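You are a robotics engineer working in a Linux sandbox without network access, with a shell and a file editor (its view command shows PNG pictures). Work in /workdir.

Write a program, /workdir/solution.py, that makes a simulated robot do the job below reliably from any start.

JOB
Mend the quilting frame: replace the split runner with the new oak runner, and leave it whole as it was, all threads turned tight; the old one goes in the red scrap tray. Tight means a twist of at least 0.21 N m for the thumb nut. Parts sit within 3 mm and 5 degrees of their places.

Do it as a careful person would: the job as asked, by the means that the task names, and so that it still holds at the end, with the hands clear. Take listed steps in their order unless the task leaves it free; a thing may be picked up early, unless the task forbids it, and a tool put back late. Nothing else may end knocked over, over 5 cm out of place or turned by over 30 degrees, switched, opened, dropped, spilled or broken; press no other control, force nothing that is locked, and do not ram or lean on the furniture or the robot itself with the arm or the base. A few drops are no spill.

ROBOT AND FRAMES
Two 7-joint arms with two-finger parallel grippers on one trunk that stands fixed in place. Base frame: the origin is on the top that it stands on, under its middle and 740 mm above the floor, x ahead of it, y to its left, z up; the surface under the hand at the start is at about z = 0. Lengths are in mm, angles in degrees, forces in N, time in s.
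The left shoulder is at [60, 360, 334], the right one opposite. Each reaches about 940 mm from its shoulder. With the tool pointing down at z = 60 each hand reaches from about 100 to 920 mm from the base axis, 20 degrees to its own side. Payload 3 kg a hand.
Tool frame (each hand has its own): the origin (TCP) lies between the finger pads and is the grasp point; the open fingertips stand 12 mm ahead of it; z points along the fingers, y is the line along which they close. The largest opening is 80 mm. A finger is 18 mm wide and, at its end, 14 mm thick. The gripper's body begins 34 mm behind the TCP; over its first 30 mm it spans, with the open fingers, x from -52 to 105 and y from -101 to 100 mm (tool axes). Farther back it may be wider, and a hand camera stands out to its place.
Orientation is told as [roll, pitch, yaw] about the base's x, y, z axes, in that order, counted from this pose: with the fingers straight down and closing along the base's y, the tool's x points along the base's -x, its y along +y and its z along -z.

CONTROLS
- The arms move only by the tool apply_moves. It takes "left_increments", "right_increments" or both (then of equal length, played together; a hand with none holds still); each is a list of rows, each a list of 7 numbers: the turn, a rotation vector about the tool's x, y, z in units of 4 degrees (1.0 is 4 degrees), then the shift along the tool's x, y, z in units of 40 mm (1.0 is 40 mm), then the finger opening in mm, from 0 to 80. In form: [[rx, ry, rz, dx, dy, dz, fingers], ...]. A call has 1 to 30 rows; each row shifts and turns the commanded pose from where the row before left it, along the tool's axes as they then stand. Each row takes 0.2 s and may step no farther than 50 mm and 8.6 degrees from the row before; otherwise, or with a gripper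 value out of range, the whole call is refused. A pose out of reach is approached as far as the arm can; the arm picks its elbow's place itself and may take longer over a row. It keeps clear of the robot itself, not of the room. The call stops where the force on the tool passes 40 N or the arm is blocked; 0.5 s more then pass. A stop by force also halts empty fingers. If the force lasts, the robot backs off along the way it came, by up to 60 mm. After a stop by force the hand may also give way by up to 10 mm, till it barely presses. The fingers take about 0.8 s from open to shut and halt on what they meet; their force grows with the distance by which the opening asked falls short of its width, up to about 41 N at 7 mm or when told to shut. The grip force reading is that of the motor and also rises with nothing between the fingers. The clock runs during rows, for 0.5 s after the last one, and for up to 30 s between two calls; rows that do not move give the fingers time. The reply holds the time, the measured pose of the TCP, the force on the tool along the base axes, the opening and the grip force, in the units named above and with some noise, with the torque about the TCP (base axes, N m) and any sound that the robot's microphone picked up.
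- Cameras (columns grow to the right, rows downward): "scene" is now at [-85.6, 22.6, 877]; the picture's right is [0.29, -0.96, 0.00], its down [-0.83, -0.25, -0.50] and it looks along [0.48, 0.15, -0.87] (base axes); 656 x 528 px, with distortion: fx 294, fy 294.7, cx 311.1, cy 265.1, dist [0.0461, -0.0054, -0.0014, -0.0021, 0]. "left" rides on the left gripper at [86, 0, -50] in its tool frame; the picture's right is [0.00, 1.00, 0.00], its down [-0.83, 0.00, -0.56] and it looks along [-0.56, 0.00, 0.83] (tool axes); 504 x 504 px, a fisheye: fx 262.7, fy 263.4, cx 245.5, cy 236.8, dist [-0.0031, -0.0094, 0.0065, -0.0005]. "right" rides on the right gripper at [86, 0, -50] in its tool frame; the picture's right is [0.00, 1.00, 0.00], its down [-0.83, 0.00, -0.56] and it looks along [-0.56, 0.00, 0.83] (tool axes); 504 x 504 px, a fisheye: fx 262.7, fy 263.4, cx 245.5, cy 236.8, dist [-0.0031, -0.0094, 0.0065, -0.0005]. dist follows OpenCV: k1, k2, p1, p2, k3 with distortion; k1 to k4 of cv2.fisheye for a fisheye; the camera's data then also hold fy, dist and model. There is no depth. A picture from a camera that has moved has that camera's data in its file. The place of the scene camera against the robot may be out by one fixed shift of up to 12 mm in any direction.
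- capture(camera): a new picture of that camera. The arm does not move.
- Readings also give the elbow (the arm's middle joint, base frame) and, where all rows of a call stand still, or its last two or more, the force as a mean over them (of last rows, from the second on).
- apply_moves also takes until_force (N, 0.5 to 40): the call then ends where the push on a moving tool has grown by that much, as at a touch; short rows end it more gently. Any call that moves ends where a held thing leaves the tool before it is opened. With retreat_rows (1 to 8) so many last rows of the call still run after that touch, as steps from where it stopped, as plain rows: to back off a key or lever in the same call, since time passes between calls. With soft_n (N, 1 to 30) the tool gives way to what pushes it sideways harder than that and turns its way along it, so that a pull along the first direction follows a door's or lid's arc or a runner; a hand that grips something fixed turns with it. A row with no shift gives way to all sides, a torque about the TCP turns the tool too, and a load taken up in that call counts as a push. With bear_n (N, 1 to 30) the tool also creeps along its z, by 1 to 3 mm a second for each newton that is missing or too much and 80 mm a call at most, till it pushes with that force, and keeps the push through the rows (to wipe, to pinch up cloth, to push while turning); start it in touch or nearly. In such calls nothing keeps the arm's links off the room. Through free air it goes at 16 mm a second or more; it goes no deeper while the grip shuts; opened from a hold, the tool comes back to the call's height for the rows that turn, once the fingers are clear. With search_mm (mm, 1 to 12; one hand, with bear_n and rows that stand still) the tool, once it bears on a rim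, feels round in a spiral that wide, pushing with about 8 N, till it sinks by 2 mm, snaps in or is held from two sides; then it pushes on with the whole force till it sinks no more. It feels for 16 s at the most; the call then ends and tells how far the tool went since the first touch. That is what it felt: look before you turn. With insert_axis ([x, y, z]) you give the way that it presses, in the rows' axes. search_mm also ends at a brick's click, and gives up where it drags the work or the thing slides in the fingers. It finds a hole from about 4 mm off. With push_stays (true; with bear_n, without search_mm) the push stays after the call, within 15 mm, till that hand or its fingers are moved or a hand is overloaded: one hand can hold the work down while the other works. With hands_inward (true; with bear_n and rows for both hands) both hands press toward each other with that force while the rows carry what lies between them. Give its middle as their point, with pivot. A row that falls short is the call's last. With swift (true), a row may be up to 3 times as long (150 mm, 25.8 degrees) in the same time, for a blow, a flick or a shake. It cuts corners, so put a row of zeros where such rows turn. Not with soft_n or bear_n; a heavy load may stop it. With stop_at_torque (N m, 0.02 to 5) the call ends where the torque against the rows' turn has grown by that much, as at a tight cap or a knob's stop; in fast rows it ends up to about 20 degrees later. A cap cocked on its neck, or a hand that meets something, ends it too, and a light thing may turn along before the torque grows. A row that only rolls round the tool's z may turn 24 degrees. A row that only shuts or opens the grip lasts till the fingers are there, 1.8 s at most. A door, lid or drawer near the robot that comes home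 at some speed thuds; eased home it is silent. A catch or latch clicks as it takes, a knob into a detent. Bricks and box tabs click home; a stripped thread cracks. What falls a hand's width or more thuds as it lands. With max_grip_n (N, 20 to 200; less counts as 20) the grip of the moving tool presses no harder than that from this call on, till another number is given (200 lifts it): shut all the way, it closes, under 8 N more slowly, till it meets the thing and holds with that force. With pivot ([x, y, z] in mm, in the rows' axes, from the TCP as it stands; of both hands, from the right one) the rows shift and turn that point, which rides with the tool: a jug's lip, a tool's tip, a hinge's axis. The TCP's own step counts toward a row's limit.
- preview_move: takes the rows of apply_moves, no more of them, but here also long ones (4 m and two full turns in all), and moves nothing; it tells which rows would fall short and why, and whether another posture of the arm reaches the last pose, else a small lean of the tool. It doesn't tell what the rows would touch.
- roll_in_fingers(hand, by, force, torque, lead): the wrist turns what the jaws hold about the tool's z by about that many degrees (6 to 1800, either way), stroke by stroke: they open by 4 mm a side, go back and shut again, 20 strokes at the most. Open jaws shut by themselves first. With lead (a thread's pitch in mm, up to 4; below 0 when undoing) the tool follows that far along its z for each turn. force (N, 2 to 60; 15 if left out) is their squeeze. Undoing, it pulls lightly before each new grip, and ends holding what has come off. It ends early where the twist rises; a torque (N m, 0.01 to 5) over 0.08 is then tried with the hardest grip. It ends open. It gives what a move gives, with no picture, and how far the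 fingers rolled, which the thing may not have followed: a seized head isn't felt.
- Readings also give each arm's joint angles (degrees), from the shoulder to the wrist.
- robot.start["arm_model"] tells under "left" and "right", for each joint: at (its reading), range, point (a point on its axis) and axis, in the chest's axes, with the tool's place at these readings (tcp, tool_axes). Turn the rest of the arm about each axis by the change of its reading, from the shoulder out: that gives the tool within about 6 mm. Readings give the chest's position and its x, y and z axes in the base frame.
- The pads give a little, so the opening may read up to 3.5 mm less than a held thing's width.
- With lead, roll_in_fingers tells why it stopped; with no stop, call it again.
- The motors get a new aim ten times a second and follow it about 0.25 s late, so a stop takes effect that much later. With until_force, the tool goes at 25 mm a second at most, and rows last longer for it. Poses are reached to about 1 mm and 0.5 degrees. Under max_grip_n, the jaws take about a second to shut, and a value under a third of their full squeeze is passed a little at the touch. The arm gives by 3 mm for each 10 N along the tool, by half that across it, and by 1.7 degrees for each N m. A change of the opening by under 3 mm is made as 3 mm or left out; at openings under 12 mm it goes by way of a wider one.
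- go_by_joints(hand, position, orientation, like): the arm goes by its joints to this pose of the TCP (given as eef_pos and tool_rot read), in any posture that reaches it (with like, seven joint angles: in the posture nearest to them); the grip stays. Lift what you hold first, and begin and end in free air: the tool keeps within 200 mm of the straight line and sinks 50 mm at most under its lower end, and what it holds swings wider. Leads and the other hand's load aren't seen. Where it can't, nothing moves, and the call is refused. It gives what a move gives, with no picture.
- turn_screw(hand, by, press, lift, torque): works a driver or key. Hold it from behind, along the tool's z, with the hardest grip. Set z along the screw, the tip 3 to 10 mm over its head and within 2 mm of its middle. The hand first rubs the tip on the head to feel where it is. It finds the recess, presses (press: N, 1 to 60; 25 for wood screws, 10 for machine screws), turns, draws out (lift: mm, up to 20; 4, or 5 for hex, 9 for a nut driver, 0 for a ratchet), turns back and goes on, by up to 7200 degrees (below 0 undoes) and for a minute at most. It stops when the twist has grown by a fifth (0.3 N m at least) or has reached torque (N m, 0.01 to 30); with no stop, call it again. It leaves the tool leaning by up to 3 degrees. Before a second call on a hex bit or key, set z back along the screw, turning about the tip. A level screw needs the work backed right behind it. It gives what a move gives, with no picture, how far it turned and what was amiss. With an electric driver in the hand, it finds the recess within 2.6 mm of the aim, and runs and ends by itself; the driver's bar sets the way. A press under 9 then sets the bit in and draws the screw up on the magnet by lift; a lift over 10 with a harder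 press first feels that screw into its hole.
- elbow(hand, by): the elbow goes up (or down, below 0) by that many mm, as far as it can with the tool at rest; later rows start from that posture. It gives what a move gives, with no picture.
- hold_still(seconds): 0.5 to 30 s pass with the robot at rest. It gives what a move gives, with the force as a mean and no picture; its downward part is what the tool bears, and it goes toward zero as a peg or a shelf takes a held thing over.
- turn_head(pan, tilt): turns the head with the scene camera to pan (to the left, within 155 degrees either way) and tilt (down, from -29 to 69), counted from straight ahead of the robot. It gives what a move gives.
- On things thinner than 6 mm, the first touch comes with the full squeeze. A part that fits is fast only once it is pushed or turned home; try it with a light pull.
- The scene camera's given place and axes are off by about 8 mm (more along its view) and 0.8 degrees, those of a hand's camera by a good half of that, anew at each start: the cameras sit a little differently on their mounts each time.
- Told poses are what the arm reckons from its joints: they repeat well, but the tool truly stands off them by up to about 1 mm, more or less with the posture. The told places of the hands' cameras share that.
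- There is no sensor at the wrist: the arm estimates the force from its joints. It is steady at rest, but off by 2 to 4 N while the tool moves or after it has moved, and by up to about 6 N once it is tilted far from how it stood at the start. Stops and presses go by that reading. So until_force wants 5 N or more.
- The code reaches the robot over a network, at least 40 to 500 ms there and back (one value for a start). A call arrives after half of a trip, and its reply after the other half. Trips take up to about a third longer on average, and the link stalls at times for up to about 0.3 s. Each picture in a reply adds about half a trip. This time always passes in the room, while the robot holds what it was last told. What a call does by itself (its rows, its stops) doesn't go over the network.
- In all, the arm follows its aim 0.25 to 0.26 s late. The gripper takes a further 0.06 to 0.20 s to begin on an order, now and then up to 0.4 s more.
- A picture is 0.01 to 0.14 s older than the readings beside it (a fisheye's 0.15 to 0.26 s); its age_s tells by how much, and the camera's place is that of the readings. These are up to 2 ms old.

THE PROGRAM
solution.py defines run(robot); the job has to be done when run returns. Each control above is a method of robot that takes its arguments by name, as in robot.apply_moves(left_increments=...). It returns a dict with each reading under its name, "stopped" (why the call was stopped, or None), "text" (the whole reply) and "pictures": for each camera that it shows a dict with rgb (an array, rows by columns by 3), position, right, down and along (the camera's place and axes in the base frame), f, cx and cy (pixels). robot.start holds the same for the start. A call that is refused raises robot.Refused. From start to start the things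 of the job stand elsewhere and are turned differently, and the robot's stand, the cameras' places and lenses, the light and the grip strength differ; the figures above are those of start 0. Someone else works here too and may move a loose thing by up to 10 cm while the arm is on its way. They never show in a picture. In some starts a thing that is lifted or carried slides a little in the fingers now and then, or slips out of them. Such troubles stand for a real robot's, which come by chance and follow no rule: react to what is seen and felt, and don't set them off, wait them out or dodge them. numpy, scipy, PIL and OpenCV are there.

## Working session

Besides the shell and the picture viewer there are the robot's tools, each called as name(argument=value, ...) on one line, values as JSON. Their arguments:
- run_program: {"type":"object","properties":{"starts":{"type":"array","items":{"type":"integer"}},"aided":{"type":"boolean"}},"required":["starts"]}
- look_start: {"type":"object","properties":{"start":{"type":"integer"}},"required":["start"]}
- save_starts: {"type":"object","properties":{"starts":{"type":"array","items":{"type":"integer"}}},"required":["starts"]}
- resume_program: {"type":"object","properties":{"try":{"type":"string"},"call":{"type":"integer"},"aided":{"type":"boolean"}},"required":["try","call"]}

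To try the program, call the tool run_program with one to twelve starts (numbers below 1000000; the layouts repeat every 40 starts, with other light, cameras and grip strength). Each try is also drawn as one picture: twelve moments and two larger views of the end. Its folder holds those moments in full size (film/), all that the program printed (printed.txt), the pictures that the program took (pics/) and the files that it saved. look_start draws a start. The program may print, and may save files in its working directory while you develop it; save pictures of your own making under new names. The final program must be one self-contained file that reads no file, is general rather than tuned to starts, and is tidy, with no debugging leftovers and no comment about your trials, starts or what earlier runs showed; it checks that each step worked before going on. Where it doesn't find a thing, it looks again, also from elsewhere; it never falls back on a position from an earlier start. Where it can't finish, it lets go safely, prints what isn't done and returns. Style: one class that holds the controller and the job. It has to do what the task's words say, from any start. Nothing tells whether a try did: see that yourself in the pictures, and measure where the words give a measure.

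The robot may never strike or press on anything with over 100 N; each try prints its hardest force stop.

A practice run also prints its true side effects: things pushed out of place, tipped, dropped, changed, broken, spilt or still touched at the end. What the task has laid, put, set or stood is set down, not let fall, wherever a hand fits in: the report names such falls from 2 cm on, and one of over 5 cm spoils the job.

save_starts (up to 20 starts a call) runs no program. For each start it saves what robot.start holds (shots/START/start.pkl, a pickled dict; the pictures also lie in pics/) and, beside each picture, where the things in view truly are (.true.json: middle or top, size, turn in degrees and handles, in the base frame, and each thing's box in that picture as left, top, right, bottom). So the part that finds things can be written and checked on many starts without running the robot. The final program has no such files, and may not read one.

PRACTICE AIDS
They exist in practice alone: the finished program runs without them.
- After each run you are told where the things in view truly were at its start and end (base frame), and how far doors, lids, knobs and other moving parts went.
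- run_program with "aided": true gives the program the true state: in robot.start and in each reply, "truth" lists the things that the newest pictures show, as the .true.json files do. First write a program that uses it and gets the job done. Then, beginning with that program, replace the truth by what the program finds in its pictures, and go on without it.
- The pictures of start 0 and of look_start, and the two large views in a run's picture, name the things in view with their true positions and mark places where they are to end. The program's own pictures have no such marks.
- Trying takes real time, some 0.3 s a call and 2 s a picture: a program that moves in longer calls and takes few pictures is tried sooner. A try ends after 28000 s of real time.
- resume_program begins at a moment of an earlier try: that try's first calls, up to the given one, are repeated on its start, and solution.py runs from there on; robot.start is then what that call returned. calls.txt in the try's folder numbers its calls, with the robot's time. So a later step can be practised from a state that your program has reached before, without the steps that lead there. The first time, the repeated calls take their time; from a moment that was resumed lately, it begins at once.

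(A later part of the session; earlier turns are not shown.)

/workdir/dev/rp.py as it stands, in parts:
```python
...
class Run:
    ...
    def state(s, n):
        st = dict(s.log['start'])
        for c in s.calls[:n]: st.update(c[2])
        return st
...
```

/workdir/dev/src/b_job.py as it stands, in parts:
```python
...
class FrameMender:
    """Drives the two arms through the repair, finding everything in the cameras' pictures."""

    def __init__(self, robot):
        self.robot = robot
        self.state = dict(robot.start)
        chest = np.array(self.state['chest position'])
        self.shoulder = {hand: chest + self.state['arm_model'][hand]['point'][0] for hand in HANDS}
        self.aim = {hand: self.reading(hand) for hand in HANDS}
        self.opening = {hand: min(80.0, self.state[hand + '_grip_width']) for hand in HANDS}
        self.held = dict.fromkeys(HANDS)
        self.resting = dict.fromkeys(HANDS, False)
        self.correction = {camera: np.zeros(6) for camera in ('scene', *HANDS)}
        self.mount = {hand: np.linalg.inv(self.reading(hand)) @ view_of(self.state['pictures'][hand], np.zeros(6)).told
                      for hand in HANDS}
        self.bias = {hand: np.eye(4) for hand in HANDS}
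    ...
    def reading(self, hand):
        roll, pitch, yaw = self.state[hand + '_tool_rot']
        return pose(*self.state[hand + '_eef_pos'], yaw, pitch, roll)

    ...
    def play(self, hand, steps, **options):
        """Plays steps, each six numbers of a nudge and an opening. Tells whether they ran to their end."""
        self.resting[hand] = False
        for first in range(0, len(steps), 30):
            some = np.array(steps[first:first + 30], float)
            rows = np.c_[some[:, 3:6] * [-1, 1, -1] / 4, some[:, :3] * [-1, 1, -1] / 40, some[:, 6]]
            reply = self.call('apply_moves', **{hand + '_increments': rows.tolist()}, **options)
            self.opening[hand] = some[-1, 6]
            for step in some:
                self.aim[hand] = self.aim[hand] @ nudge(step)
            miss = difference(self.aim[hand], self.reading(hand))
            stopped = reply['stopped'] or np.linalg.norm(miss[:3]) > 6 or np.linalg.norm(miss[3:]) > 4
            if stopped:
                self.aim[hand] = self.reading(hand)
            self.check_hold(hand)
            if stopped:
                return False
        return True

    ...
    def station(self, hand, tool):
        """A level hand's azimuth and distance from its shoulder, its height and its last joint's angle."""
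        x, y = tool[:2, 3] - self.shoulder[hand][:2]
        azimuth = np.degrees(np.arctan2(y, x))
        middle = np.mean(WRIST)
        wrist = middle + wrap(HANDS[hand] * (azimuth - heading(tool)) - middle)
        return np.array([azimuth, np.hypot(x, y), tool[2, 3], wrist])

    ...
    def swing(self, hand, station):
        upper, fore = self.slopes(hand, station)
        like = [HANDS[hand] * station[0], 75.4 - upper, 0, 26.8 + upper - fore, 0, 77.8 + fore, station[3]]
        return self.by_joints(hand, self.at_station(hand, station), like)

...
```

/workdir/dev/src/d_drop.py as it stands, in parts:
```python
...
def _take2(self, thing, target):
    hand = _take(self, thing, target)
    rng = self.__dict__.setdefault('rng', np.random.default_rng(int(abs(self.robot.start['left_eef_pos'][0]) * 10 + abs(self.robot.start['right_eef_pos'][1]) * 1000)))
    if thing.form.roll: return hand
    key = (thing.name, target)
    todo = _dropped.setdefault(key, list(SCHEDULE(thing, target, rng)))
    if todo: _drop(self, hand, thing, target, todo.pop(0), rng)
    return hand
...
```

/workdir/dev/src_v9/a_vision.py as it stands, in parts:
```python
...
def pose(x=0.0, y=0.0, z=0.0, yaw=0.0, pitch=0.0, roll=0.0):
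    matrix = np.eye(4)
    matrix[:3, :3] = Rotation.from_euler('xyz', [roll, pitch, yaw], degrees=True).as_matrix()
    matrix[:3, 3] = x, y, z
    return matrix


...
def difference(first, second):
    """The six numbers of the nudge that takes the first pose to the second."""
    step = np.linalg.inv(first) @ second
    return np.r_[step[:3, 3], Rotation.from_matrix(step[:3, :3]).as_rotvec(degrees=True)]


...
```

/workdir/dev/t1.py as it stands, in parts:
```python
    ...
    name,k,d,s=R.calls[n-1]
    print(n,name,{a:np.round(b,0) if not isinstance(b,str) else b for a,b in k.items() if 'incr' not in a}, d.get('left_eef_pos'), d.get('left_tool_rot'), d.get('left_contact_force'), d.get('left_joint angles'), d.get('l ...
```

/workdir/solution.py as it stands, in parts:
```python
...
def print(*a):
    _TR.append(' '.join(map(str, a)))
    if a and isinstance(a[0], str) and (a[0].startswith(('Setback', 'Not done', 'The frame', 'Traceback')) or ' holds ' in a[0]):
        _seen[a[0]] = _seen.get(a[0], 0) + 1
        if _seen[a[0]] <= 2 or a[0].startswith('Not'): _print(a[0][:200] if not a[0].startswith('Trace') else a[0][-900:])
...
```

run_program(starts=[187,188,189,190,191,192,193,194,195,196,197,198], aided=false)

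```text
start 187: the program ran to its end; ended at 1671 s after 902 calls; force stops 0; side effects: none; picture: runs/026_start187/film.png
truly, at the start (base frame, mm): frame stand middle [218.0, 165.0, 48.0], turned 23.0 degrees; oak runner middle [188.0, 237.0, 59.0], turned 23.0 degrees; oak runner middle [325.0, 419.0, 9.0], turned 128.0 degrees; frame stretcher middle [103.0, 117.0, 75.0], turned 113.0 degrees; frame stretcher middle [333.0, 214.0, 75.0], turned 113.0 degrees; thumb nut middle [133.0, 45.0, 90.0], turned 23.0 degrees; thumb nut middle [72.0, 189.0, 90.0], turned 23.0 degrees; thumb nut middle [363.0, 142.0, 90.0], turned 23.0 degrees; thumb nut middle [303.0, 286.0, 90.0], turned 23.0 degrees; split runner middle [248.0, 94.0, 59.0], turned 23.0 degrees; scrap tray top [408.0, 522.0, 4.0], turned 32.0 degrees; red scrap tray middle [408.0, 522.0, 11.0], turned 32.0 degrees
truly, at the end (base frame, mm): frame stand middle [221.0, 165.0, 48.0], turned 22.0 degrees; oak runner middle [192.0, 237.0, 59.0], turned 22.0 degrees; oak runner middle [250.0, 93.0, 59.0], turned 22.0 degrees; frame stretcher middle [105.0, 118.0, 75.0], turned 112.0 degrees; frame stretcher middle [337.0, 212.0, 75.0], turned 112.0 degrees; thumb nut middle [135.0, 46.0, 90.0], turned 133.0 degrees; thumb nut middle [76.0, 190.0, 90.0], turned 157.0 degrees; thumb nut middle [366.0, 140.0, 90.0], turned -176.0 degrees; thumb nut middle [307.0, 285.0, 90.0], turned 73.0 degrees; split runner middle [409.0, 523.0, 13.0], turned 122.0 degrees; scrap tray top [408.0, 522.0, 4.0], turned 32.0 degrees
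Setback: the right arm found no way.
thumb nut 1 holds 0.29 N m
thumb nut 2 holds 0.33 N m
thumb nut 3 holds 0.48 N m
thumb nut 4 holds 0.35 N m
The frame is mended.

start 188: the program ran to its end; ended at 1179 s after 447 calls; force stops 0; side effects: none; picture: runs/026_start188/film.png
truly, at the start (base frame, mm): frame stand middle [248.0, -24.0, 48.0], turned 67.0 degrees; oak runner middle [176.0, 7.0, 59.0], turned 67.0 degrees; oak runner middle [550.0, 25.0, 9.0], turned 95.0 degrees; frame stretcher middle [198.0, -139.0, 75.0], turned 157.0 degrees; frame stretcher middle [297.0, 91.0, 75.0], turned 157.0 degrees; thumb nut middle [270.0, -170.0, 90.0], turned 67.0 degrees; thumb nut middle [127.0, -108.0, 90.0], turned 67.0 degrees; thumb nut middle [369.0, 60.0, 90.0], turned 67.0 degrees; thumb nut middle [225.0, 122.0, 90.0], turned 67.0 degrees; split runner middle [319.0, -55.0, 59.0], turned 67.0 degrees; scrap tray top [650.0, 20.0, 4.0], turned 0.0 degrees; quilting frame leaflet middle [629.0, 324.0, 133.0], turned -5.0 degrees; red scrap tray middle [650.0, 20.0, 11.0], turned 0.0 degrees
truly, at the end (base frame, mm): frame stand middle [247.0, -24.0, 48.0], turned 67.0 degrees; oak runner middle [176.0, 7.0, 59.0], turned 67.0 degrees; oak runner middle [550.0, 25.0, 9.0], turned 95.0 degrees; frame stretcher middle [198.0, -139.0, 75.0], turned 157.0 degrees; frame stretcher middle [296.0, 91.0, 75.0], turned 157.0 degrees; thumb nut middle [508.0, -125.0, 8.0], turned -100.0 degrees; thumb nut middle [507.0, -265.0, 8.0], turned -88.0 degrees; thumb nut middle [388.0, -282.0, 8.0], turned -118.0 degrees; thumb nut middle [227.0, 331.0, 8.0], turned 88.0 degrees; split runner middle [319.0, -55.0, 59.0], turned 67.0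 degrees; scrap tray top [650.0, 20.0, 4.0], turned 0.0 degrees
Setback: thumb nut 1 slipped out of the fingers.
Setback: the right arm found no way.
Setback: the right arm found no way.
Setback: thumb nut 2 slipped out of the fingers.
Setback: the left arm found no way.
Not done: take thumb nut 1 off; take stretcher 1 off; take stretcher 2 off; put the split runner in the scrap tray; put new runner on; put stretcher 1 on; put stretcher 2 on; screw thumb nut 1 on tigh

start 189: the program ran to its end; ended at 1330 s after 825 calls; force stops 1, the hardest at 40 N; side effects: none; picture: runs/026_start189/film.png
truly, at the start (base frame, mm): frame stand middle [354.0, -30.0, 48.0], turned -19.0 degrees; oak runner middle [379.0, 44.0, 59.0], turned -19.0 degrees; oak runner middle [588.0, -7.0, 9.0], turned 88.0 degrees; frame stretcher middle [236.0, 10.0, 75.0], turned 71.0 degrees; frame stretcher middle [473.0, -70.0, 75.0], turned 71.0 degrees; thumb nut middle [211.0, -64.0, 90.0], turned -19.0 degrees; thumb nut middle [261.0, 84.0, 90.0], turned -19.0 degrees; thumb nut middle [448.0, -144.0, 90.0], turned -19.0 degrees; thumb nut middle [498.0, 4.0, 90.0], turned -19.0 degrees; split runner middle [329.0, -104.0, 59.0], turned -19.0 degrees; scrap tray top [688.0, 28.0, 4.0], turned -5.0 degrees; quilting frame leaflet middle [662.0, 340.0, 133.0], turned 1.0 degrees; red scrap tray middle [688.0, 28.0, 11.0], turned -5.0 degrees
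truly, at the end (base frame, mm): frame stand middle [350.0, -31.0, 48.0], turned -19.0 degrees; oak runner middle [376.0, 43.0, 59.0], turned -19.0 degrees; oak runner middle [323.0, -105.0, 59.0], turned -19.0 degrees; frame stretcher middle [232.0, 11.0, 75.0], turned 71.0 degrees; frame stretcher middle [467.0, -72.0, 75.0], turned 71.0 degrees; thumb nut middle [206.0, -63.0, 90.0], turned 14.0 degrees; thumb nut middle [258.0, 84.0, 90.0], turned 83.0 degrees; thumb nut middle [442.0, -146.0, 90.0], turned -158.0 degrees; thumb nut middle [494.0, 1.0, 90.0], turned 49.0 degrees; split runner middle [687.0, 29.0, 13.0], turned -95.0 degrees; scrap tray top [688.0, 28.0, 4.0], turned -5.0 degrees
Setback: stretcher 2 has been moved to an awkward place.
thumb nut 1 holds 0.37 N m
thumb nut 2 holds 0.29 N m
thumb nut 3 holds 0.36 N m
thumb nut 4 holds 0.29 N m
The frame is mended.

start 190: the program ran to its end; ended at 1398 s after 878 calls; force stops 0; side effects: none; picture: runs/026_start190/film.png
truly, at the start (base frame, mm): frame stand middle [310.0, -10.0, 48.0], turned 40.0 degrees; oak runner middle [260.0, 50.0, 59.0], turned 40.0 degrees; oak runner middle [600.0, 1.0, 9.0], turned 90.0 degrees; frame stretcher middle [214.0, -90.0, 75.0], turned 130.0 degrees; frame stretcher middle [406.0, 70.0, 75.0], turned 130.0 degrees; thumb nut middle [264.0, -150.0, 90.0], turned 40.0 degrees; thumb nut middle [164.0, -30.0, 90.0], turned 40.0 degrees; thumb nut middle [456.0, 11.0, 90.0], turned 40.0 degrees; thumb nut middle [356.0, 130.0, 90.0], turned 40.0 degrees; split runner middle [360.0, -70.0, 59.0], turned 40.0 degrees; scrap tray top [713.0, 22.0, 4.0], turned -6.0 degrees; quilting frame leaflet middle [668.0, 327.0, 133.0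], turned -4.0 degrees; red scrap tray middle [713.0, 22.0, 11.0], turned -6.0 degrees
truly, at the end (base frame, mm): frame stand middle [309.0, -9.0, 48.0], turned 40.0 degrees; oak runner middle [259.0, 50.0, 59.0], turned 40.0 degrees; oak runner middle [359.0, -69.0, 59.0], turned 40.0 degrees; frame stretcher middle [214.0, -89.0, 75.0], turned 130.0 degrees; frame stretcher middle [405.0, 71.0, 75.0], turned 130.0 degrees; thumb nut middle [263.0, -150.0, 90.0], turned 76.0 degrees; thumb nut middle [163.0, -30.0, 90.0], turned 100.0 degrees; thumb nut middle [455.0, 11.0, 90.0], turned -56.0 degrees; thumb nut middle [355.0, 131.0, 90.0], turned 114.0 degrees; split runner middle [712.0, 22.0, 13.0], turned -97.0 degrees; scrap tray top [713.0, 22.0, 4.0], turned -6.0 degrees
thumb nut 1 holds 0.32 N m
Setback: thumb nut 2 slipped out of the fingers.
thumb nut 2 holds 0.34 N m
thumb nut 3 holds 0.35 N m
thumb nut 4 holds 0.40 N m
The frame is mended.

start 191: the program ran to its end; ended at 1811 s after 1023 calls; force stops 0; side effects: none; picture: runs/026_start191/film.png
truly, at the start (base frame, mm): frame stand middle [283.0, -95.0, 48.0], turned 41.0 degrees; oak runner middle [232.0, -37.0, 59.0], turned 41.0 degrees; oak runner middle [580.0, 2.0, 9.0], turned 88.0 degrees; frame stretcher middle [189.0, -178.0, 75.0], turned 131.0 degrees; frame stretcher middle [377.0, -13.0, 75.0], turned 131.0 degrees; thumb nut middle [240.0, -236.0, 90.0], turned 41.0 degrees; thumb nut middle [138.0, -119.0, 90.0], turned 41.0 degrees; thumb nut middle [429.0, -72.0, 90.0], turned 41.0 degrees; thumb nut middle [326.0, 46.0, 90.0], turned 41.0 degrees; split runner middle [335.0, -154.0, 59.0], turned 41.0 degrees; scrap tray top [697.0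, 28.0, 4.0], turned 6.0 degrees; quilting frame leaflet middle [688.0, 338.0, 133.0], turned 1.0 degrees; red scrap tray middle [697.0, 28.0, 11.0], turned 6.0 degrees
truly, at the end (base frame, mm): frame stand middle [282.0, -92.0, 48.0], turned 41.0 degrees; oak runner middle [231.0, -33.0, 59.0], turned 41.0 degrees; oak runner middle [333.0, -152.0, 59.0], turned 41.0 degrees; frame stretcher middle [188.0, -174.0, 75.0], turned 131.0 degrees; frame stretcher middle [377.0, -10.0, 75.0], turned -49.0 degrees; thumb nut middle [238.0, -233.0, 90.0], turned 28.0 degrees; thumb nut middle [136.0, -114.0, 90.0], turned 66.0 degrees; thumb nut middle [428.0, -69.0, 90.0], turned 180.0 degrees; thumb nut middle [326.0, 49.0, 90.0], turned -156.0 degrees; split runner middle [695.0, 27.0, 13.0], turned 96.0 degrees; scrap tray top [697.0, 28.0, 4.0], turned 6.0 degrees
Setback: stretcher 1 slipped out of the fingers.
thumb nut 1 holds 0.37 N m
thumb nut 2 holds 0.36 N m
thumb nut 3 holds 0.30 N m
thumb nut 4 holds 0.31 N m
The frame is mended.

start 192: the program ran to its end; ended at 1618 s after 902 calls; force stops 0; side effects: none; picture: runs/026_start192/film.png
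truly, at the start (base frame, mm): frame stand middle [344.0, 8.0, 48.0], turned 37.0 degrees; oak runner middle [297.0, 70.0, 59.0], turned 37.0 degrees; oak runner middle [572.0, 8.0, 9.0], turned 84.0 degrees; frame stretcher middle [244.0, -67.0, 75.0], turned 127.0 degrees; frame stretcher middle [443.0, 83.0, 75.0], turned 127.0 degrees; thumb nut middle [291.0, -129.0, 90.0], turned 37.0 degrees; thumb nut middle [197.0, -5.0, 90.0], turned 37.0 degrees; thumb nut middle [490.0, 21.0, 90.0], turned 37.0 degrees; thumb nut middle [397.0, 146.0, 90.0], turned 37.0 degrees; split runner middle [390.0, -54.0, 59.0], turned 37.0 degrees; scrap tray top [721.0, 17.0, 4.0], turned 5.0 degrees; quilting frame leaflet middle [648.0, 326.0, 133.0], turned 4.0 degrees; red scrap tray middle [721.0, 17.0, 11.0], turned 5.0 degrees
truly, at the end (base frame, mm): frame stand middle [343.0, 8.0, 48.0], turned 36.0 degrees; oak runner middle [297.0, 71.0, 59.0], turned 36.0 degrees; oak runner middle [389.0, -55.0, 59.0], turned 36.0 degrees; frame stretcher middle [242.0, -66.0, 75.0], turned 126.0 degrees; frame stretcher middle [444.0, 81.0, 75.0], turned 126.0 degrees; thumb nut middle [287.0, -128.0, 90.0], turned 178.0 degrees; thumb nut middle [196.0, -2.0, 90.0], turned -47.0 degrees; thumb nut middle [490.0, 18.0, 90.0], turned -150.0 degrees; thumb nut middle [399.0, 145.0, 90.0], turned 106.0 degrees; split runner middle [721.0, 17.0, 13.0], turned -84.0 degrees; scrap tray top [721.0, 17.0, 4.0], turned 5.0 degrees
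thumb nut 1 holds 0.29 N m
thumb nut 2 holds 0.31 N m
thumb nut 3 holds 0.29 N m
thumb nut 4 holds 0.36 N m
The frame is mended.

start 193: the program ran to its end; ended at 1617 s after 815 calls; force stops 0; side effects: none; picture: runs/026_start193/film.png
truly, at the start (base frame, mm): frame stand middle [298.0, -98.0, 48.0], turned -30.0 degrees; oak runner middle [337.0, -30.0, 59.0], turned -30.0 degrees; oak runner middle [604.0, 13.0, 9.0], turned 88.0 degrees; frame stretcher middle [189.0, -35.0, 75.0], turned 60.0 degrees; frame stretcher middle [406.0, -160.0, 75.0], turned 60.0 degrees; thumb nut middle [150.0, -103.0, 90.0], turned -30.0 degrees; thumb nut middle [228.0, 32.0, 90.0], turned -30.0 degrees; thumb nut middle [367.0, -228.0, 90.0], turned -30.0 degrees; thumb nut middle [445.0, -93.0, 90.0], turned -30.0 degrees; split runner middle [258.0, -165.0, 59.0], turned -30.0 degrees; scrap tray top [704.0, 20.0, 4.0], turned 7.0 degrees; quilting frame leaflet middle [673.0, 331.0, 133.0], turned 2.0 degrees; red scrap tray middle [704.0, 20.0, 11.0], turned 7.0 degrees
truly, at the end (base frame, mm): frame stand middle [298.0, -99.0, 48.0], turned -30.0 degrees; oak runner middle [337.0, -32.0, 59.0], turned -30.0 degrees; oak runner middle [258.0, -167.0, 59.0], turned -30.0 degrees; frame stretcher middle [190.0, -36.0, 75.0], turned 60.0 degrees; frame stretcher middle [406.0, -162.0, 75.0], turned 59.0 degrees; thumb nut middle [150.0, -103.0, 90.0], turned -62.0 degrees; thumb nut middle [229.0, 31.0, 90.0], turned -122.0 degrees; thumb nut middle [366.0, -230.0, 90.0], turned 120.0 degrees; thumb nut middle [445.0, -95.0, 90.0], turned -108.0 degrees; split runner middle [703.0, 19.0, 13.0], turned -83.0 degrees; scrap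 tray top [704.0, 20.0, 4.0], turned 7.0 degrees
thumb nut 1 holds 0.31 N m
thumb nut 2 holds 0.33 N m
thumb nut 3 holds 0.29 N m
thumb nut 4 holds 0.33 N m
The frame is mended.

start 194: the program ran to its end; ended at 1349 s after 836 calls; force stops 0; side effects: none; picture: runs/026_start194/film.png
truly, at the start (base frame, mm): frame stand middle [365.0, 34.0, 48.0], turned 39.0 degrees; oak runner middle [316.0, 95.0, 59.0], turned 39.0 degrees; oak runner middle [597.0, -9.0, 9.0], turned 88.0 degrees; frame stretcher middle [267.0, -44.0, 75.0], turned 129.0 degrees; frame stretcher middle [462.0, 112.0, 75.0], turned 129.0 degrees; thumb nut middle [315.0, -105.0, 90.0], turned 39.0 degrees; thumb nut middle [218.0, 17.0, 90.0], turned 39.0 degrees; thumb nut middle [511.0, 51.0, 90.0], turned 39.0 degrees; thumb nut middle [414.0, 173.0, 90.0], turned 39.0 degrees; split runner middle [413.0, -27.0, 59.0], turned 39.0 degrees; scrap tray top [709.0, 17.0, 4.0], turned 8.0 degrees; quilting frame leaflet middle [667.0, 326.0, 133.0], turned 0.0 degrees; red scrap tray middle [709.0, 17.0, 11.0], turned 8.0 degrees
truly, at the end (base frame, mm): frame stand middle [365.0, 33.0, 48.0], turned 38.0 degrees; oak runner middle [317.0, 95.0, 59.0], turned 38.0 degrees; oak runner middle [412.0, -29.0, 59.0], turned 38.0 degrees; frame stretcher middle [267.0, -43.0, 75.0], turned 128.0 degrees; frame stretcher middle [464.0, 110.0, 75.0], turned 128.0 degrees; thumb nut middle [313.0, -105.0, 90.0], turned 94.0 degrees; thumb nut middle [218.0, 19.0, 90.0], turned 27.0 degrees; thumb nut middle [512.0, 48.0, 90.0], turned 5.0 degrees; thumb nut middle [417.0, 171.0, 90.0], turned 10.0 degrees; split runner middle [707.0, 18.0, 13.0], turned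 -81.0 degrees; scrap tray top [709.0, 17.0, 4.0], turned 8.0 degrees
thumb nut 1 holds 0.28 N m
thumb nut 2 holds 0.33 N m
thumb nut 3 holds 0.36 N m
thumb nut 4 holds 0.32 N m
The frame is mended.

start 195: the program ran to its end; ended at 1315 s after 837 calls; force stops 0; side effects: none; picture: runs/026_start195/film.png
truly, at the start (base frame, mm): frame stand middle [320.0, 73.0, 48.0], turned 6.0 degrees; oak runner middle [312.0, 150.0, 59.0], turned 6.0 degrees; oak runner middle [583.0, 24.0, 9.0], turned 95.0 degrees; frame stretcher middle [195.0, 60.0, 75.0], turned 96.0 degrees; frame stretcher middle [444.0, 85.0, 75.0], turned 96.0 degrees; thumb nut middle [203.0, -17.0, 90.0], turned 6.0 degrees; thumb nut middle [188.0, 138.0, 90.0], turned 6.0 degrees; thumb nut middle [452.0, 7.0, 90.0], turned 6.0 degrees; thumb nut middle [436.0, 163.0, 90.0], turned 6.0 degrees; split runner middle [328.0, -5.0, 59.0], turned 6.0 degrees; scrap tray top [689.0, 36.0, 4.0], turned 2.0 degrees; quilting frame leaflet middle [681.0, 330.0, 133.0], turned -2.0 degrees; red scrap tray middle [689.0, 36.0, 11.0], turned 2.0 degrees
truly, at the end (base frame, mm): frame stand middle [319.0, 72.0, 48.0], turned 5.0 degrees; oak runner middle [313.0, 150.0, 59.0], turned 5.0 degrees; oak runner middle [326.0, -6.0, 59.0], turned 4.0 degrees; frame stretcher middle [195.0, 62.0, 75.0], turned 95.0 degrees; frame stretcher middle [444.0, 83.0, 75.0], turned 95.0 degrees; thumb nut middle [201.0, -16.0, 90.0], turned 102.0 degrees; thumb nut middle [188.0, 140.0, 90.0], turned -31.0 degrees; thumb nut middle [450.0, 5.0, 90.0], turned 179.0 degrees; thumb nut middle [438.0, 160.0, 90.0], turned 132.0 degrees; split runner middle [686.0, 35.0, 13.0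], turned -88.0 degrees; scrap tray top [689.0, 36.0, 4.0], turned 2.0 degrees
thumb nut 1 holds 0.30 N m
thumb nut 2 holds 0.30 N m
thumb nut 3 holds 0.30 N m
thumb nut 4 holds 0.29 N m
The frame is mended.

start 196: the program ran to its end; ended at 1390 s after 874 calls; force stops 1, the hardest at 40 N; side effects: none; picture: runs/026_start196/film.png
truly, at the start (base frame, mm): frame stand middle [327.0, -53.0, 48.0], turned -41.0 degrees; oak runner middle [378.0, 6.0, 59.0], turned -41.0 degrees; oak runner middle [586.0, 13.0, 9.0], turned 91.0 degrees; frame stretcher middle [232.0, 29.0, 75.0], turned 49.0 degrees; frame stretcher middle [421.0, -135.0, 75.0], turned 49.0 degrees; thumb nut middle [181.0, -30.0, 90.0], turned -41.0 degrees; thumb nut middle [283.0, 88.0, 90.0], turned -41.0 degrees; thumb nut middle [370.0, -194.0, 90.0], turned -41.0 degrees; thumb nut middle [472.0, -76.0, 90.0], turned -41.0 degrees; split runner middle [276.0, -112.0, 59.0], turned -41.0 degrees; scrap tray top [710.0, 15.0, 4.0], turned 15.0 degrees; quilting frame leaflet middle [673.0, 325.0, 133.0], turned 2.0 degrees; red scrap tray middle [710.0, 15.0, 11.0], turned 15.0 degrees
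truly, at the end (base frame, mm): frame stand middle [324.0, -52.0, 48.0], turned -42.0 degrees; oak runner middle [377.0, 6.0, 59.0], turned -42.0 degrees; oak runner middle [273.0, -110.0, 59.0], turned 138.0 degrees; frame stretcher middle [232.0, 32.0, 75.0], turned 48.0 degrees; frame stretcher middle [418.0, -135.0, 75.0], turned 48.0 degrees; thumb nut middle [179.0, -26.0, 90.0], turned 163.0 degrees; thumb nut middle [283.0, 90.0, 90.0], turned 0.0 degrees; thumb nut middle [365.0, -193.0, 90.0], turned 81.0 degrees; thumb nut middle [469.0, -77.0, 90.0], turned 85.0 degrees; split runner middle [709.0, 16.0, 13.0], turned 105.0 degrees; scrap tray top [710.0, 15.0, 4.0], turned 15.0 degrees
thumb nut 1 holds 0.39 N m
thumb nut 2 holds 0.48 N m
Setback: thumb nut 3 slipped out of the fingers.
thumb nut 3 holds 0.38 N m
thumb nut 4 holds 0.36 N m
The frame is mended.

start 197: the program ran to its end; ended at 1370 s after 864 calls; force stops 0; side effects: none; picture: runs/026_start197/film.png
truly, at the start (base frame, mm): frame stand middle [431.0, 307.0, 48.0], turned -107.0 degrees; oak runner middle [505.0, 285.0, 59.0], turned -107.0 degrees; oak runner middle [300.0, -71.0, 9.0], turned -3.0 degrees; frame stretcher middle [466.0, 427.0, 75.0], turned -17.0 degrees; frame stretcher middle [395.0, 187.0, 75.0], turned -17.0 degrees; thumb nut middle [392.0, 449.0, 90.0], turned -107.0 degrees; thumb nut middle [541.0, 405.0, 90.0], turned -107.0 degrees; thumb nut middle [320.0, 210.0, 90.0], turned -107.0 degrees; thumb nut middle [470.0, 165.0, 90.0], turned -107.0 degrees; split runner middle [356.0, 329.0, 59.0], turned -107.0 degrees; scrap tray top [334.0, -199.0, 4.0], turned -93.0 degrees; quilting frame leaflet middle [635.0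, -186.0, 133.0], turned -88.0 degrees; red doll quilt middle [424.0, 674.0, 19.0], its own corners [[418.0, 668.0, 3.0], [504.0, 729.0, 14.0], [472.0, 591.0, 30.0], [344.0, 586.0, 3.0]], 34% lying open; red scrap tray middle [334.0, -199.0, 11.0], turned -93.0 degrees
truly, at the end (base frame, mm): frame stand middle [430.0, 307.0, 48.0], turned -108.0 degrees; oak runner middle [504.0, 283.0, 59.0], turned -108.0 degrees; oak runner middle [356.0, 331.0, 59.0], turned 71.0 degrees; frame stretcher middle [469.0, 425.0, 75.0], turned -18.0 degrees; frame stretcher middle [391.0, 188.0, 75.0], turned -18.0 degrees; thumb nut middle [396.0, 450.0, 90.0], turned 45.0 degrees; thumb nut middle [544.0, 401.0, 90.0], turned 24.0 degrees; thumb nut middle [317.0, 213.0, 90.0], turned -148.0 degrees; thumb nut middle [465.0, 164.0, 90.0], turned 108.0 degrees; split runner middle [334.0, -199.0, 13.0], turned 177.0 degrees; scrap tray top [334.0, -199.0, 4.0], turned -93.0 degrees
thumb nut 1 holds 0.32 N m
thumb nut 2 holds 0.43 N m
thumb nut 3 holds 0.44 N m
thumb nut 4 holds 0.32 N m
The frame is mended.

start 198: the program ran to its end; ended at 1479 s after 914 calls; force stops 0; side effects: none; picture: runs/026_start198/film.png
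truly, at the start (base frame, mm): frame stand middle [259.0, -94.0, 48.0], turned 45.0 degrees; oak runner middle [204.0, -39.0, 59.0], turned 45.0 degrees; oak runner middle [585.0, 28.0, 9.0], turned 86.0 degrees; frame stretcher middle [170.0, -182.0, 75.0], turned 135.0 degrees; frame stretcher middle [348.0, -7.0, 75.0], turned 135.0 degrees; thumb nut middle [225.0, -238.0, 90.0], turned 45.0 degrees; thumb nut middle [115.0, -127.0, 90.0], turned 45.0 degrees; thumb nut middle [403.0, -62.0, 90.0], turned 45.0 degrees; thumb nut middle [293.0, 49.0, 90.0], turned 45.0 degrees; split runner middle [314.0, -150.0, 59.0], turned 45.0 degrees; scrap tray top [698.0, 32.0, 4.0], turned -8.0 degrees; quilting frame leaflet middle [688.0, 338.0, 133.0], turned 1.0 degrees; red scrap tray middle [698.0, 32.0, 11.0], turned -8.0 degrees; blue doll quilt middle [988.0, 148.0, 22.0], its own corners [[986.0, 60.0, 3.0], [923.0, 177.0, 3.0], [1006.0, 267.0, 9.0], [975.0, 142.0, 72.0]], 27% lying open
truly, at the end (base frame, mm): frame stand middle [255.0, -94.0, 48.0], turned 44.0 degrees; oak runner middle [201.0, -37.0, 59.0], turned 44.0 degrees; oak runner middle [309.0, -150.0, 59.0], turned 44.0 degrees; frame stretcher middle [165.0, -179.0, 75.0], turned 134.0 degrees; frame stretcher middle [346.0, -7.0, 75.0], turned 134.0 degrees; thumb nut middle [219.0, -236.0, 90.0], turned 166.0 degrees; thumb nut middle [111.0, -123.0, 90.0], turned 15.0 degrees; thumb nut middle [400.0, -64.0, 90.0], turned -144.0 degrees; thumb nut middle [292.0, 49.0, 90.0], turned -104.0 degrees; split runner middle [697.0, 32.0, 13.0], turned 82.0 degrees; scrap tray top [698.0, 32.0, 4.0], turned -8.0 degrees
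thumb nut 1 holds 0.37 N m
thumb nut 2 holds 0.29 N m
thumb nut 3 holds 0.34 N m
thumb nut 4 holds 0.29 N m
The frame is mended.
```

```bash
cd /workdir; grep -a -n "Setback\|REFUSED\|!!\|>transfer\|>find_lost\|find_lost ->\|pass_over\|set_upright\|>slide\|plan_slides" runs/026_start188/trace.txt | cut -c1-420 | head -70
```

```text
25:   46.4 #20  plan_slides f -> [] 
32:   46.4 #20  >transfer thumb nut 1 spot
52:  144.3 #54    !! apply_moves stopped in row 2 (right hand): the held thing left the tool; the commanded pose is now the measured one ['heard: thud']
54:Setback: thumb nut 1 slipped out of the fingers.
55:  145.8 #55  >transfer thumb nut 1 spot
57:  145.8 #55    >find_lost thumb nut 1
74:  317.5 #91    find_lost -> None LOST r180 (226.7 329.8 -1.4 y-0.7)
76:  317.5 #91    plan_slides f -> [] 
77:REFUSED go_by_joints {'hand': 'right', 'position': [226.69370825951228, 329.79724908731095, 150.0], 'orientation': [0.0, 0.0, 180.0], 'like': [76.40293752515133, 39.8985783610908, 0.0, 87.42557268431362, 0.0, 52.67584895459558, -103.59706247484867]} it found no way there; nothing moved
78:REFUSED go_by_joints {'hand': 'right', 'position': [226.69370825951228, 329.79724908731095, 150.0], 'orientation': [0.0, 0.0, 180.0], 'like': [76.40293752515133, 39.8985783610908, 0.0, 87.42557268431362, 0.0, 52.67584895459558, -103.59706247484867]} it found no way there; nothing moved
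79:REFUSED go_by_joints {'hand': 'right', 'position': [226.69370825951228, 329.79724908731095, 150.0], 'orientation': [0.0, 0.0, 180.0], 'like': [76.40293752515133, 39.8985783610908, 0.0, 87.42557268431362, 0.0, 52.67584895459558, -103.59706247484867]} it found no way there; nothing moved
80:REFUSED go_by_joints {'hand': 'right', 'position': [226.69370825951228, 329.79724908731095, 150.0], 'orientation': [0.0, 0.0, 180.0], 'like': [76.40293752515133, 39.8985783610908, 0.0, 87.42557268431362, 0.0, 52.67584895459558, -103.59706247484867]} it found no way there; nothing moved
81:Setback: the right arm found no way.
82:  361.0 #97  >transfer thumb nut 1 spot
85:  361.0 #97    plan_slides f -> [] 
86:REFUSED go_by_joints {'hand': 'right', 'position': [226.69370825951228, 329.79724908731095, 150.0], 'orientation': [0.0, 0.0, 150.0], 'like': [76.40293752515133, 39.8985783610908, 0.0, 87.42557268431362, 0.0, 52.67584895459558, -73.59706247484866]} it found no way there; nothing moved
87:REFUSED go_by_joints {'hand': 'right', 'position': [226.69370825951228, 329.79724908731095, 150.0], 'orientation': [0.0, 0.0, 150.0], 'like': [76.40293752515133, 39.8985783610908, 0.0, 87.42557268431362, 0.0, 52.67584895459558, -73.59706247484866]} it found no way there; nothing moved
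88:REFUSED go_by_joints {'hand': 'right', 'position': [226.69370825951228, 329.79724908731095, 150.0], 'orientation': [0.0, 0.0, 150.0], 'like': [76.40293752515133, 39.8985783610908, 0.0, 87.42557268431362, 0.0, 52.67584895459558, -73.59706247484866]} it found no way there; nothing moved
89:REFUSED go_by_joints {'hand': 'right', 'position': [226.69370825951228, 329.79724908731095, 150.0], 'orientation': [0.0, 0.0, 150.0], 'like': [76.40293752515133, 39.8985783610908, 0.0, 87.42557268431362, 0.0, 52.67584895459558, -73.59706247484866]} it found no way there; nothing moved
90:Setback: the right arm found no way.
91:  384.4 #103 >transfer thumb nut 1 spot
94:  384.4 #103   plan_slides f -> [] 
95:REFUSED go_by_joints {'hand': 'right', 'position': [226.69370825951228, 329.79724908731095, 150.0], 'orientation': [0.0, 0.0, 180.0], 'like': [76.40293752515133, 39.8985783610908, 0.0, 87.42557268431362, 0.0, 52.67584895459558, -103.59706247484867]} it found no way there; nothing moved
96:REFUSED go_by_joints {'hand': 'right', 'position': [226.69370825951228, 329.79724908731095, 150.0], 'orientation': [0.0, 0.0, 180.0], 'like': [76.40293752515133, 39.8985783610908, 0.0, 87.42557268431362, 0.0, 52.67584895459558, -103.59706247484867]} it found no way there; nothing moved
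97:REFUSED go_by_joints {'hand': 'right', 'position': [226.69370825951228, 329.79724908731095, 150.0], 'orientation': [0.0, 0.0, 180.0], 'like': [76.40293752515133, 39.8985783610908, 0.0, 87.42557268431362, 0.0, 52.67584895459558, -103.59706247484867]} it found no way there; nothing moved
98:REFUSED go_by_joints {'hand': 'right', 'position': [226.69370825951228, 329.79724908731095, 150.0], 'orientation': [0.0, 0.0, 180.0], 'like': [76.40293752515133, 39.8985783610908, 0.0, 87.42557268431362, 0.0, 52.67584895459558, -103.59706247484867]} it found no way there; nothing moved
99:Setback: the right arm found no way.
100:  409.4 #109 >transfer thumb nut 1 spot
103:  409.4 #109   plan_slides f -> [] 
104:REFUSED go_by_joints {'hand': 'right', 'position': [226.69370825951228, 329.79724908731095, 150.0], 'orientation': [0.0, 0.0, 150.0], 'like': [76.40293752515133, 39.8985783610908, 0.0, 87.42557268431362, 0.0, 52.67584895459558, -73.59706247484866]} it found no way there; nothing moved
105:REFUSED go_by_joints {'hand': 'right', 'position': [226.69370825951228, 329.79724908731095, 150.0], 'orientation': [0.0, 0.0, 150.0], 'like': [76.40293752515133, 39.8985783610908, 0.0, 87.42557268431362, 0.0, 52.67584895459558, -73.59706247484866]} it found no way there; nothing moved
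106:REFUSED go_by_joints {'hand': 'right', 'position': [226.69370825951228, 329.79724908731095, 150.0], 'orientation': [0.0, 0.0, 150.0], 'like': [76.40293752515133, 39.8985783610908, 0.0, 87.42557268431362, 0.0, 52.67584895459558, -73.59706247484866]} it found no way there; nothing moved
107:REFUSED go_by_joints {'hand': 'right', 'position': [226.69370825951228, 329.79724908731095, 150.0], 'orientation': [0.0, 0.0, 150.0], 'like': [76.40293752515133, 39.8985783610908, 0.0, 87.42557268431362, 0.0, 52.67584895459558, -73.59706247484866]} it found no way there; nothing moved
108:Setback: the right arm found no way.
109:  433.0 #115 >transfer thumb nut 2 spot
132:  521.5 #147   !! go_by_joints stopped (right hand): the held thing left the tool; the commanded pose is now the measured one ['heard: thud']
134:Setback: thumb nut 2 slipped out of the fingers.
135:  522.9 #148 >transfer thumb nut 2 spot
137:  522.9 #148   >find_lost thumb nut 2
142:  542.5 #157   find_lost -> None LOST r180 (325.0 326.2 0.2 y0.4)
144:  542.5 #157   plan_slides f -> [] 
161:  638.6 #191  >set_upright left
162:  638.6 #191   >pass_over left
164:  679.2 #216   pass_over -> right 
173:  701.0 #227  set_upright -> None 
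192:  746.4 #260 >transfer thumb nut 3 spot
222:  849.8 #294 >transfer thumb nut 4 spot
252:  946.7 #326 >transfer thumb nut 1 spot
255:  946.7 #326   plan_slides f -> [] 
256:REFUSED go_by_joints {'hand': 'right', 'position': [226.69370825951228, 329.79724908731095, 150.0], 'orientation': [0.0, 0.0, 180.0], 'like': [76.40293752515133, 39.8985783610908, 0.0, 87.42557268431362, 0.0, 52.67584895459558, -103.59706247484867]} it found no way there; nothing moved
257:REFUSED go_by_joints {'hand': 'right', 'position': [226.69370825951228, 329.79724908731095, 150.0], 'orientation': [0.0, 0.0, 180.0], 'like': [76.40293752515133, 39.8985783610908, 0.0, 87.42557268431362, 0.0, 52.67584895459558, -103.59706247484867]} it found no way there; nothing moved
258:REFUSED go_by_joints {'hand': 'right', 'position': [226.69370825951228, 329.79724908731095, 150.0], 'orientation': [0.0, 0.0, 180.0], 'like': [76.40293752515133, 39.8985783610908, 0.0, 87.42557268431362, 0.0, 52.67584895459558, -103.59706247484867]} it found no way there; nothing moved
259:REFUSED go_by_joints {'hand': 'right', 'position': [226.69370825951228, 329.79724908731095, 150.0], 'orientation': [0.0, 0.0, 180.0], 'like': [76.40293752515133, 39.8985783610908, 0.0, 87.42557268431362, 0.0, 52.67584895459558, -103.59706247484867]} it found no way there; nothing moved
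260:Setback: the right arm found no way.
261:  977.9 #334 >transfer thumb nut 1 spot
264:  977.9 #334   plan_slides f -> [] 
265:REFUSED go_by_joints {'hand': 'right', 'position': [226.69370825951228, 329.79724908731095, 150.0], 'orientation': [0.0, 0.0, 150.0], 'like': [76.40293752515133, 39.8985783610908, 0.0, 87.42557268431362, 0.0, 52.67584895459558, -73.59706247484866]} it found no way there; nothing moved
266:REFUSED go_by_joints {'hand': 'right', 'position': [226.69370825951228, 329.79724908731095, 150.0], 'orientation': [0.0, 0.0, 150.0], 'like': [76.40293752515133, 39.8985783610908, 0.0, 87.42557268431362, 0.0, 52.67584895459558, -73.59706247484866]} it found no way there; nothing moved
267:REFUSED go_by_joints {'hand': 'right', 'position': [226.69370825951228, 329.79724908731095, 150.0], 'orientation': [0.0, 0.0, 150.0], 'like': [76.40293752515133, 39.8985783610908, 0.0, 87.42557268431362, 0.0, 52.67584895459558, -73.59706247484866]} it found no way there; nothing moved
268:REFUSED go_by_joints {'hand': 'right', 'position': [226.69370825951228, 329.79724908731095, 150.0], 'orientation': [0.0, 0.0, 150.0], 'like': [76.40293752515133, 39.8985783610908, 0.0, 87.42557268431362, 0.0, 52.67584895459558, -73.59706247484866]} it found no way there; nothing moved
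269:Setback: the right arm found no way.
270: 1004.6 #340 >transfer thumb nut 1 spot
273: 1004.6 #340   plan_slides f -> [] 
274:REFUSED go_by_joints {'hand': 'right', 'position': [226.69370825951228, 329.79724908731095, 150.0], 'orientation': [0.0, 0.0, 180.0], 'like': [76.40293752515133, 39.8985783610908, 0.0, 87.42557268431362, 0.0, 52.67584895459558, -103.59706247484867]} it found no way there; nothing moved
275:REFUSED go_by_joints {'hand': 'right', 'position': [226.69370825951228, 329.79724908731095, 150.0], 'orientation': [0.0, 0.0, 180.0], 'like': [76.40293752515133, 39.8985783610908, 0.0, 87.42557268431362, 0.0, 52.67584895459558, -103.59706247484867]} it found no way there; nothing moved
276:REFUSED go_by_joints {'hand': 'right', 'position': [226.69370825951228, 329.79724908731095, 150.0], 'orientation': [0.0, 0.0, 180.0], 'like': [76.40293752515133, 39.8985783610908, 0.0, 87.42557268431362, 0.0, 52.67584895459558, -103.59706247484867]} it found no way there; nothing moved
277:REFUSED go_by_joints {'hand': 'right', 'position': [226.69370825951228, 329.79724908731095, 150.0], 'orientation': [0.0, 0.0, 180.0], 'like': [76.40293752515133, 39.8985783610908, 0.0, 87.42557268431362, 0.0, 52.67584895459558, -103.59706247484867]} it found no way there; nothing moved
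278:Setback: the right arm found no way.
279: 1031.9 #346 >transfer thumb nut 1 spot
282: 1031.9 #346   plan_slides f -> [] 
```

```bash
cd /workdir; grep -a -n -B7 -A3 "Setback" runs/026_start187/trace.txt | cut -c1-520 | head -30; grep -a -c REFUSED runs/02[0-6]*/trace.txt | grep -v ":0"
```

```text
146-  454.7 #172  take -> right 
147-  454.7 #172  >lay_down right spot
148-  454.7 #172   keep_spot thumb nut 3 -> None (251.5 285.8 0.0 y0.0)
149-REFUSED go_by_joints {'hand': 'right', 'position': [251.53384070737252, 285.8643219367307, 150.0], 'orientation': [0.0, 0.0, 160.30479429140917], 'like': [73.47389645806226, 33.77888168067727, 0.0, 98.00788962143426, 0.0, 48.213228697888475, -86.83089783334691]} it found no way there; nothing moved
150-REFUSED go_by_joints {'hand': 'right', 'position': [251.53384070737252, 285.8643219367307, 150.0], 'orientation': [0.0, 0.0, 160.30479429140917], 'like': [73.47389645806226, 33.77888168067727, 0.0, 98.00788962143426, 0.0, 48.213228697888475, -86.83089783334691]} it found no way there; nothing moved
151-REFUSED go_by_joints {'hand': 'right', 'position': [251.53384070737252, 285.8643219367307, 150.0], 'orientation': [0.0, 0.0, 160.30479429140917], 'like': [73.47389645806226, 33.77888168067727, 0.0, 98.00788962143426, 0.0, 48.213228697888475, -86.83089783334691]} it found no way there; nothing moved
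152-REFUSED go_by_joints {'hand': 'right', 'position': [251.53384070737252, 285.8643219367307, 150.0], 'orientation': [0.0, 0.0, 160.30479429140917], 'like': [73.47389645806226, 33.77888168067727, 0.0, 98.00788962143426, 0.0, 48.213228697888475, -86.83089783334691]} it found no way there; nothing moved
153:Setback: the right arm found no way.
154-  472.7 #180 >transfer thumb nut 3 spot
155-  472.7 #180  >lay_down right spot
156-  472.7 #180   keep_spot thumb nut 3 -> None (591.5 185.8 0.0 y0.0)
runs/021_start147/trace.txt:4
runs/026_start187/trace.txt:4
runs/026_start188/trace.txt:56
```

View /workdir/runs/026_start188/film.png

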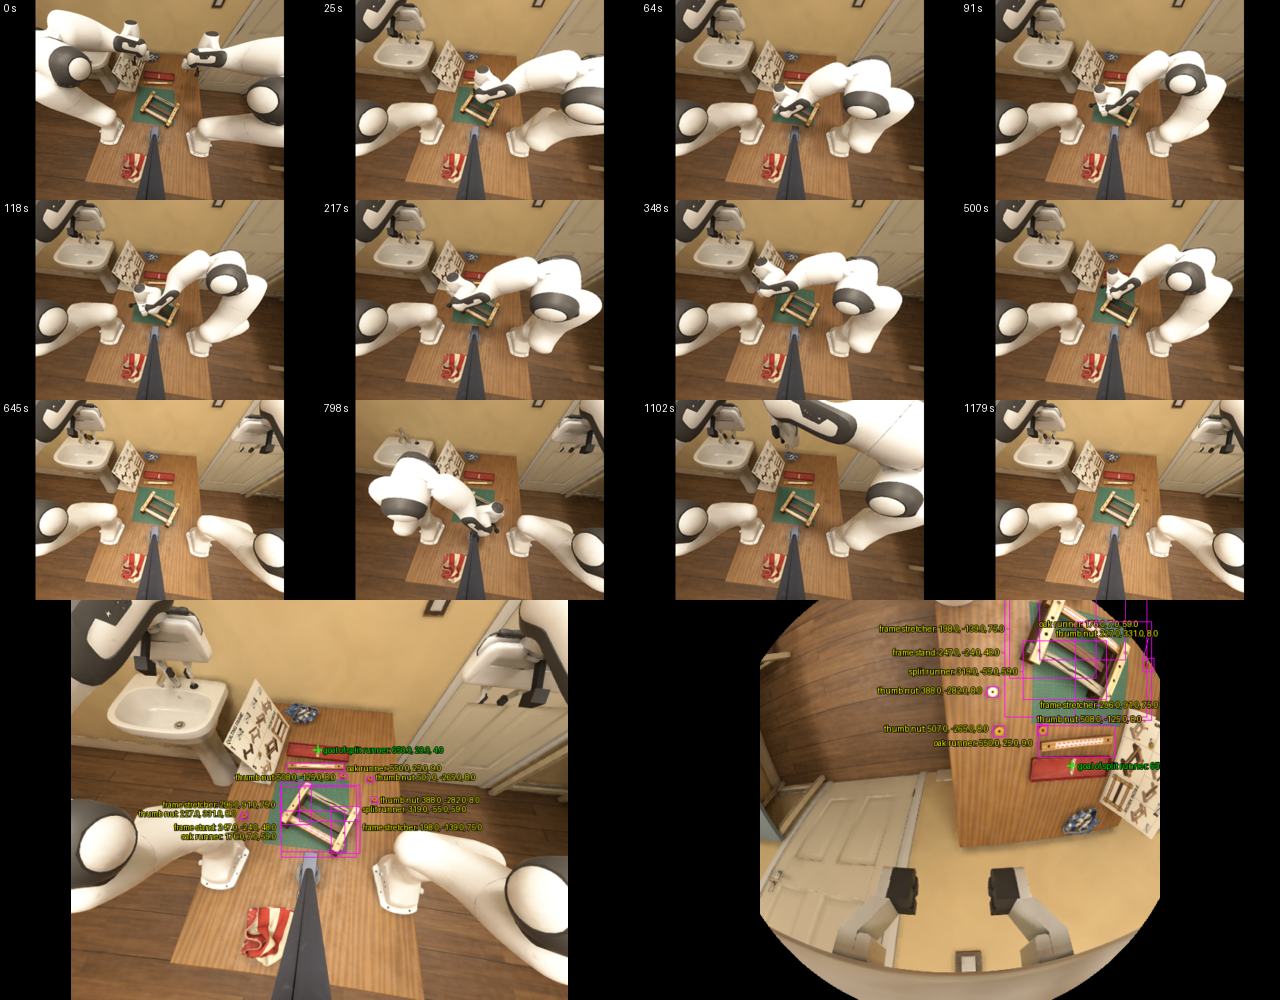

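```bash
cd /workdir/dev; cat > x_reach.py <<'EOF'

def _mk(robot):
    pics = {c: robot.capture(camera=c)['pictures'][c] for c in ('left', 'right')}
    robot.start = {**robot.start, 'pictures': pics}
    return FrameMender(robot)
def _preview(m, hand, target):
    step = difference(m.reading(hand), target)
    rows = [np.r_[step[3:6] * [-1, 1, -1] / 4, step[:3] * [-1, 1, -1] / 40, 44].tolist()]
    try: return m.robot.preview_move(**{hand + '_increments': rows})['text'][:330].replace('\n', ' ')
    except Exception as e: return 'REF ' + str(e)
def _go(m, hand, target):
    return m.swing(hand, m.station(hand, target))
def run(robot):
    np.set_printoptions(precision=0, suppress=True, linewidth=200)
    m = _mk(robot)
    print(m.shoulder, m.state['arm_model']['left']['range'], m.state['left_eef_pos'], m.state['left_joint angles'], m.state['left_elbow'])
    m.rest('left')
    for x, y in ((227, 330), (251, 286)):
        out = []
        for yaw in range(0, 360, 30):
            _go(m, 'right', pose(420, 100, 200, yaw))
            out.append((yaw, _go(m, 'right', pose(x, y, 150, yaw))))
        print(x, y, out)
    _go(m, 'right', pose(420, 100, 150, 180))
    print(_preview(m, 'right', pose(227, 330, 150, 180)))
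    print(_preview(m, 'right', pose(227, 330, 20, 180)))
    for rest in ((5, 480, 600), (5, 330, 750), (30, 330, 560), (30, 330, 750)):
        _go(m, 'right', pose(420, 100, 200, 180))
        ok = m.swing('left', np.array([rest[0], rest[1], rest[2], 0.0]))
        out = []
        for yaw in (90, 135, 180, 225):
            _go(m, 'right', pose(420, 100, 200, yaw))
            out.append((yaw, _go(m, 'right', pose(227, 330, 150, yaw))))
        print(rest, ok, m.state['left_eef_pos'], m.state['left_elbow'], out)
    _go(m, 'right', pose(420, 100, 200, 180))
    m.resting['right'] = False; m.rest('right')
    _go(m, 'left', pose(380, 330, 150, 0))
    for r in (280, 250, 220, 190, 169):
        for z in (150, 25):
            print(r, z, _preview(m, 'left', pose(60 + r, 345, z, 0)))
EOF
cat src/a_vision.py src/b_job.py x_reach.py > ../solution.py
```

```text
(no output)
```

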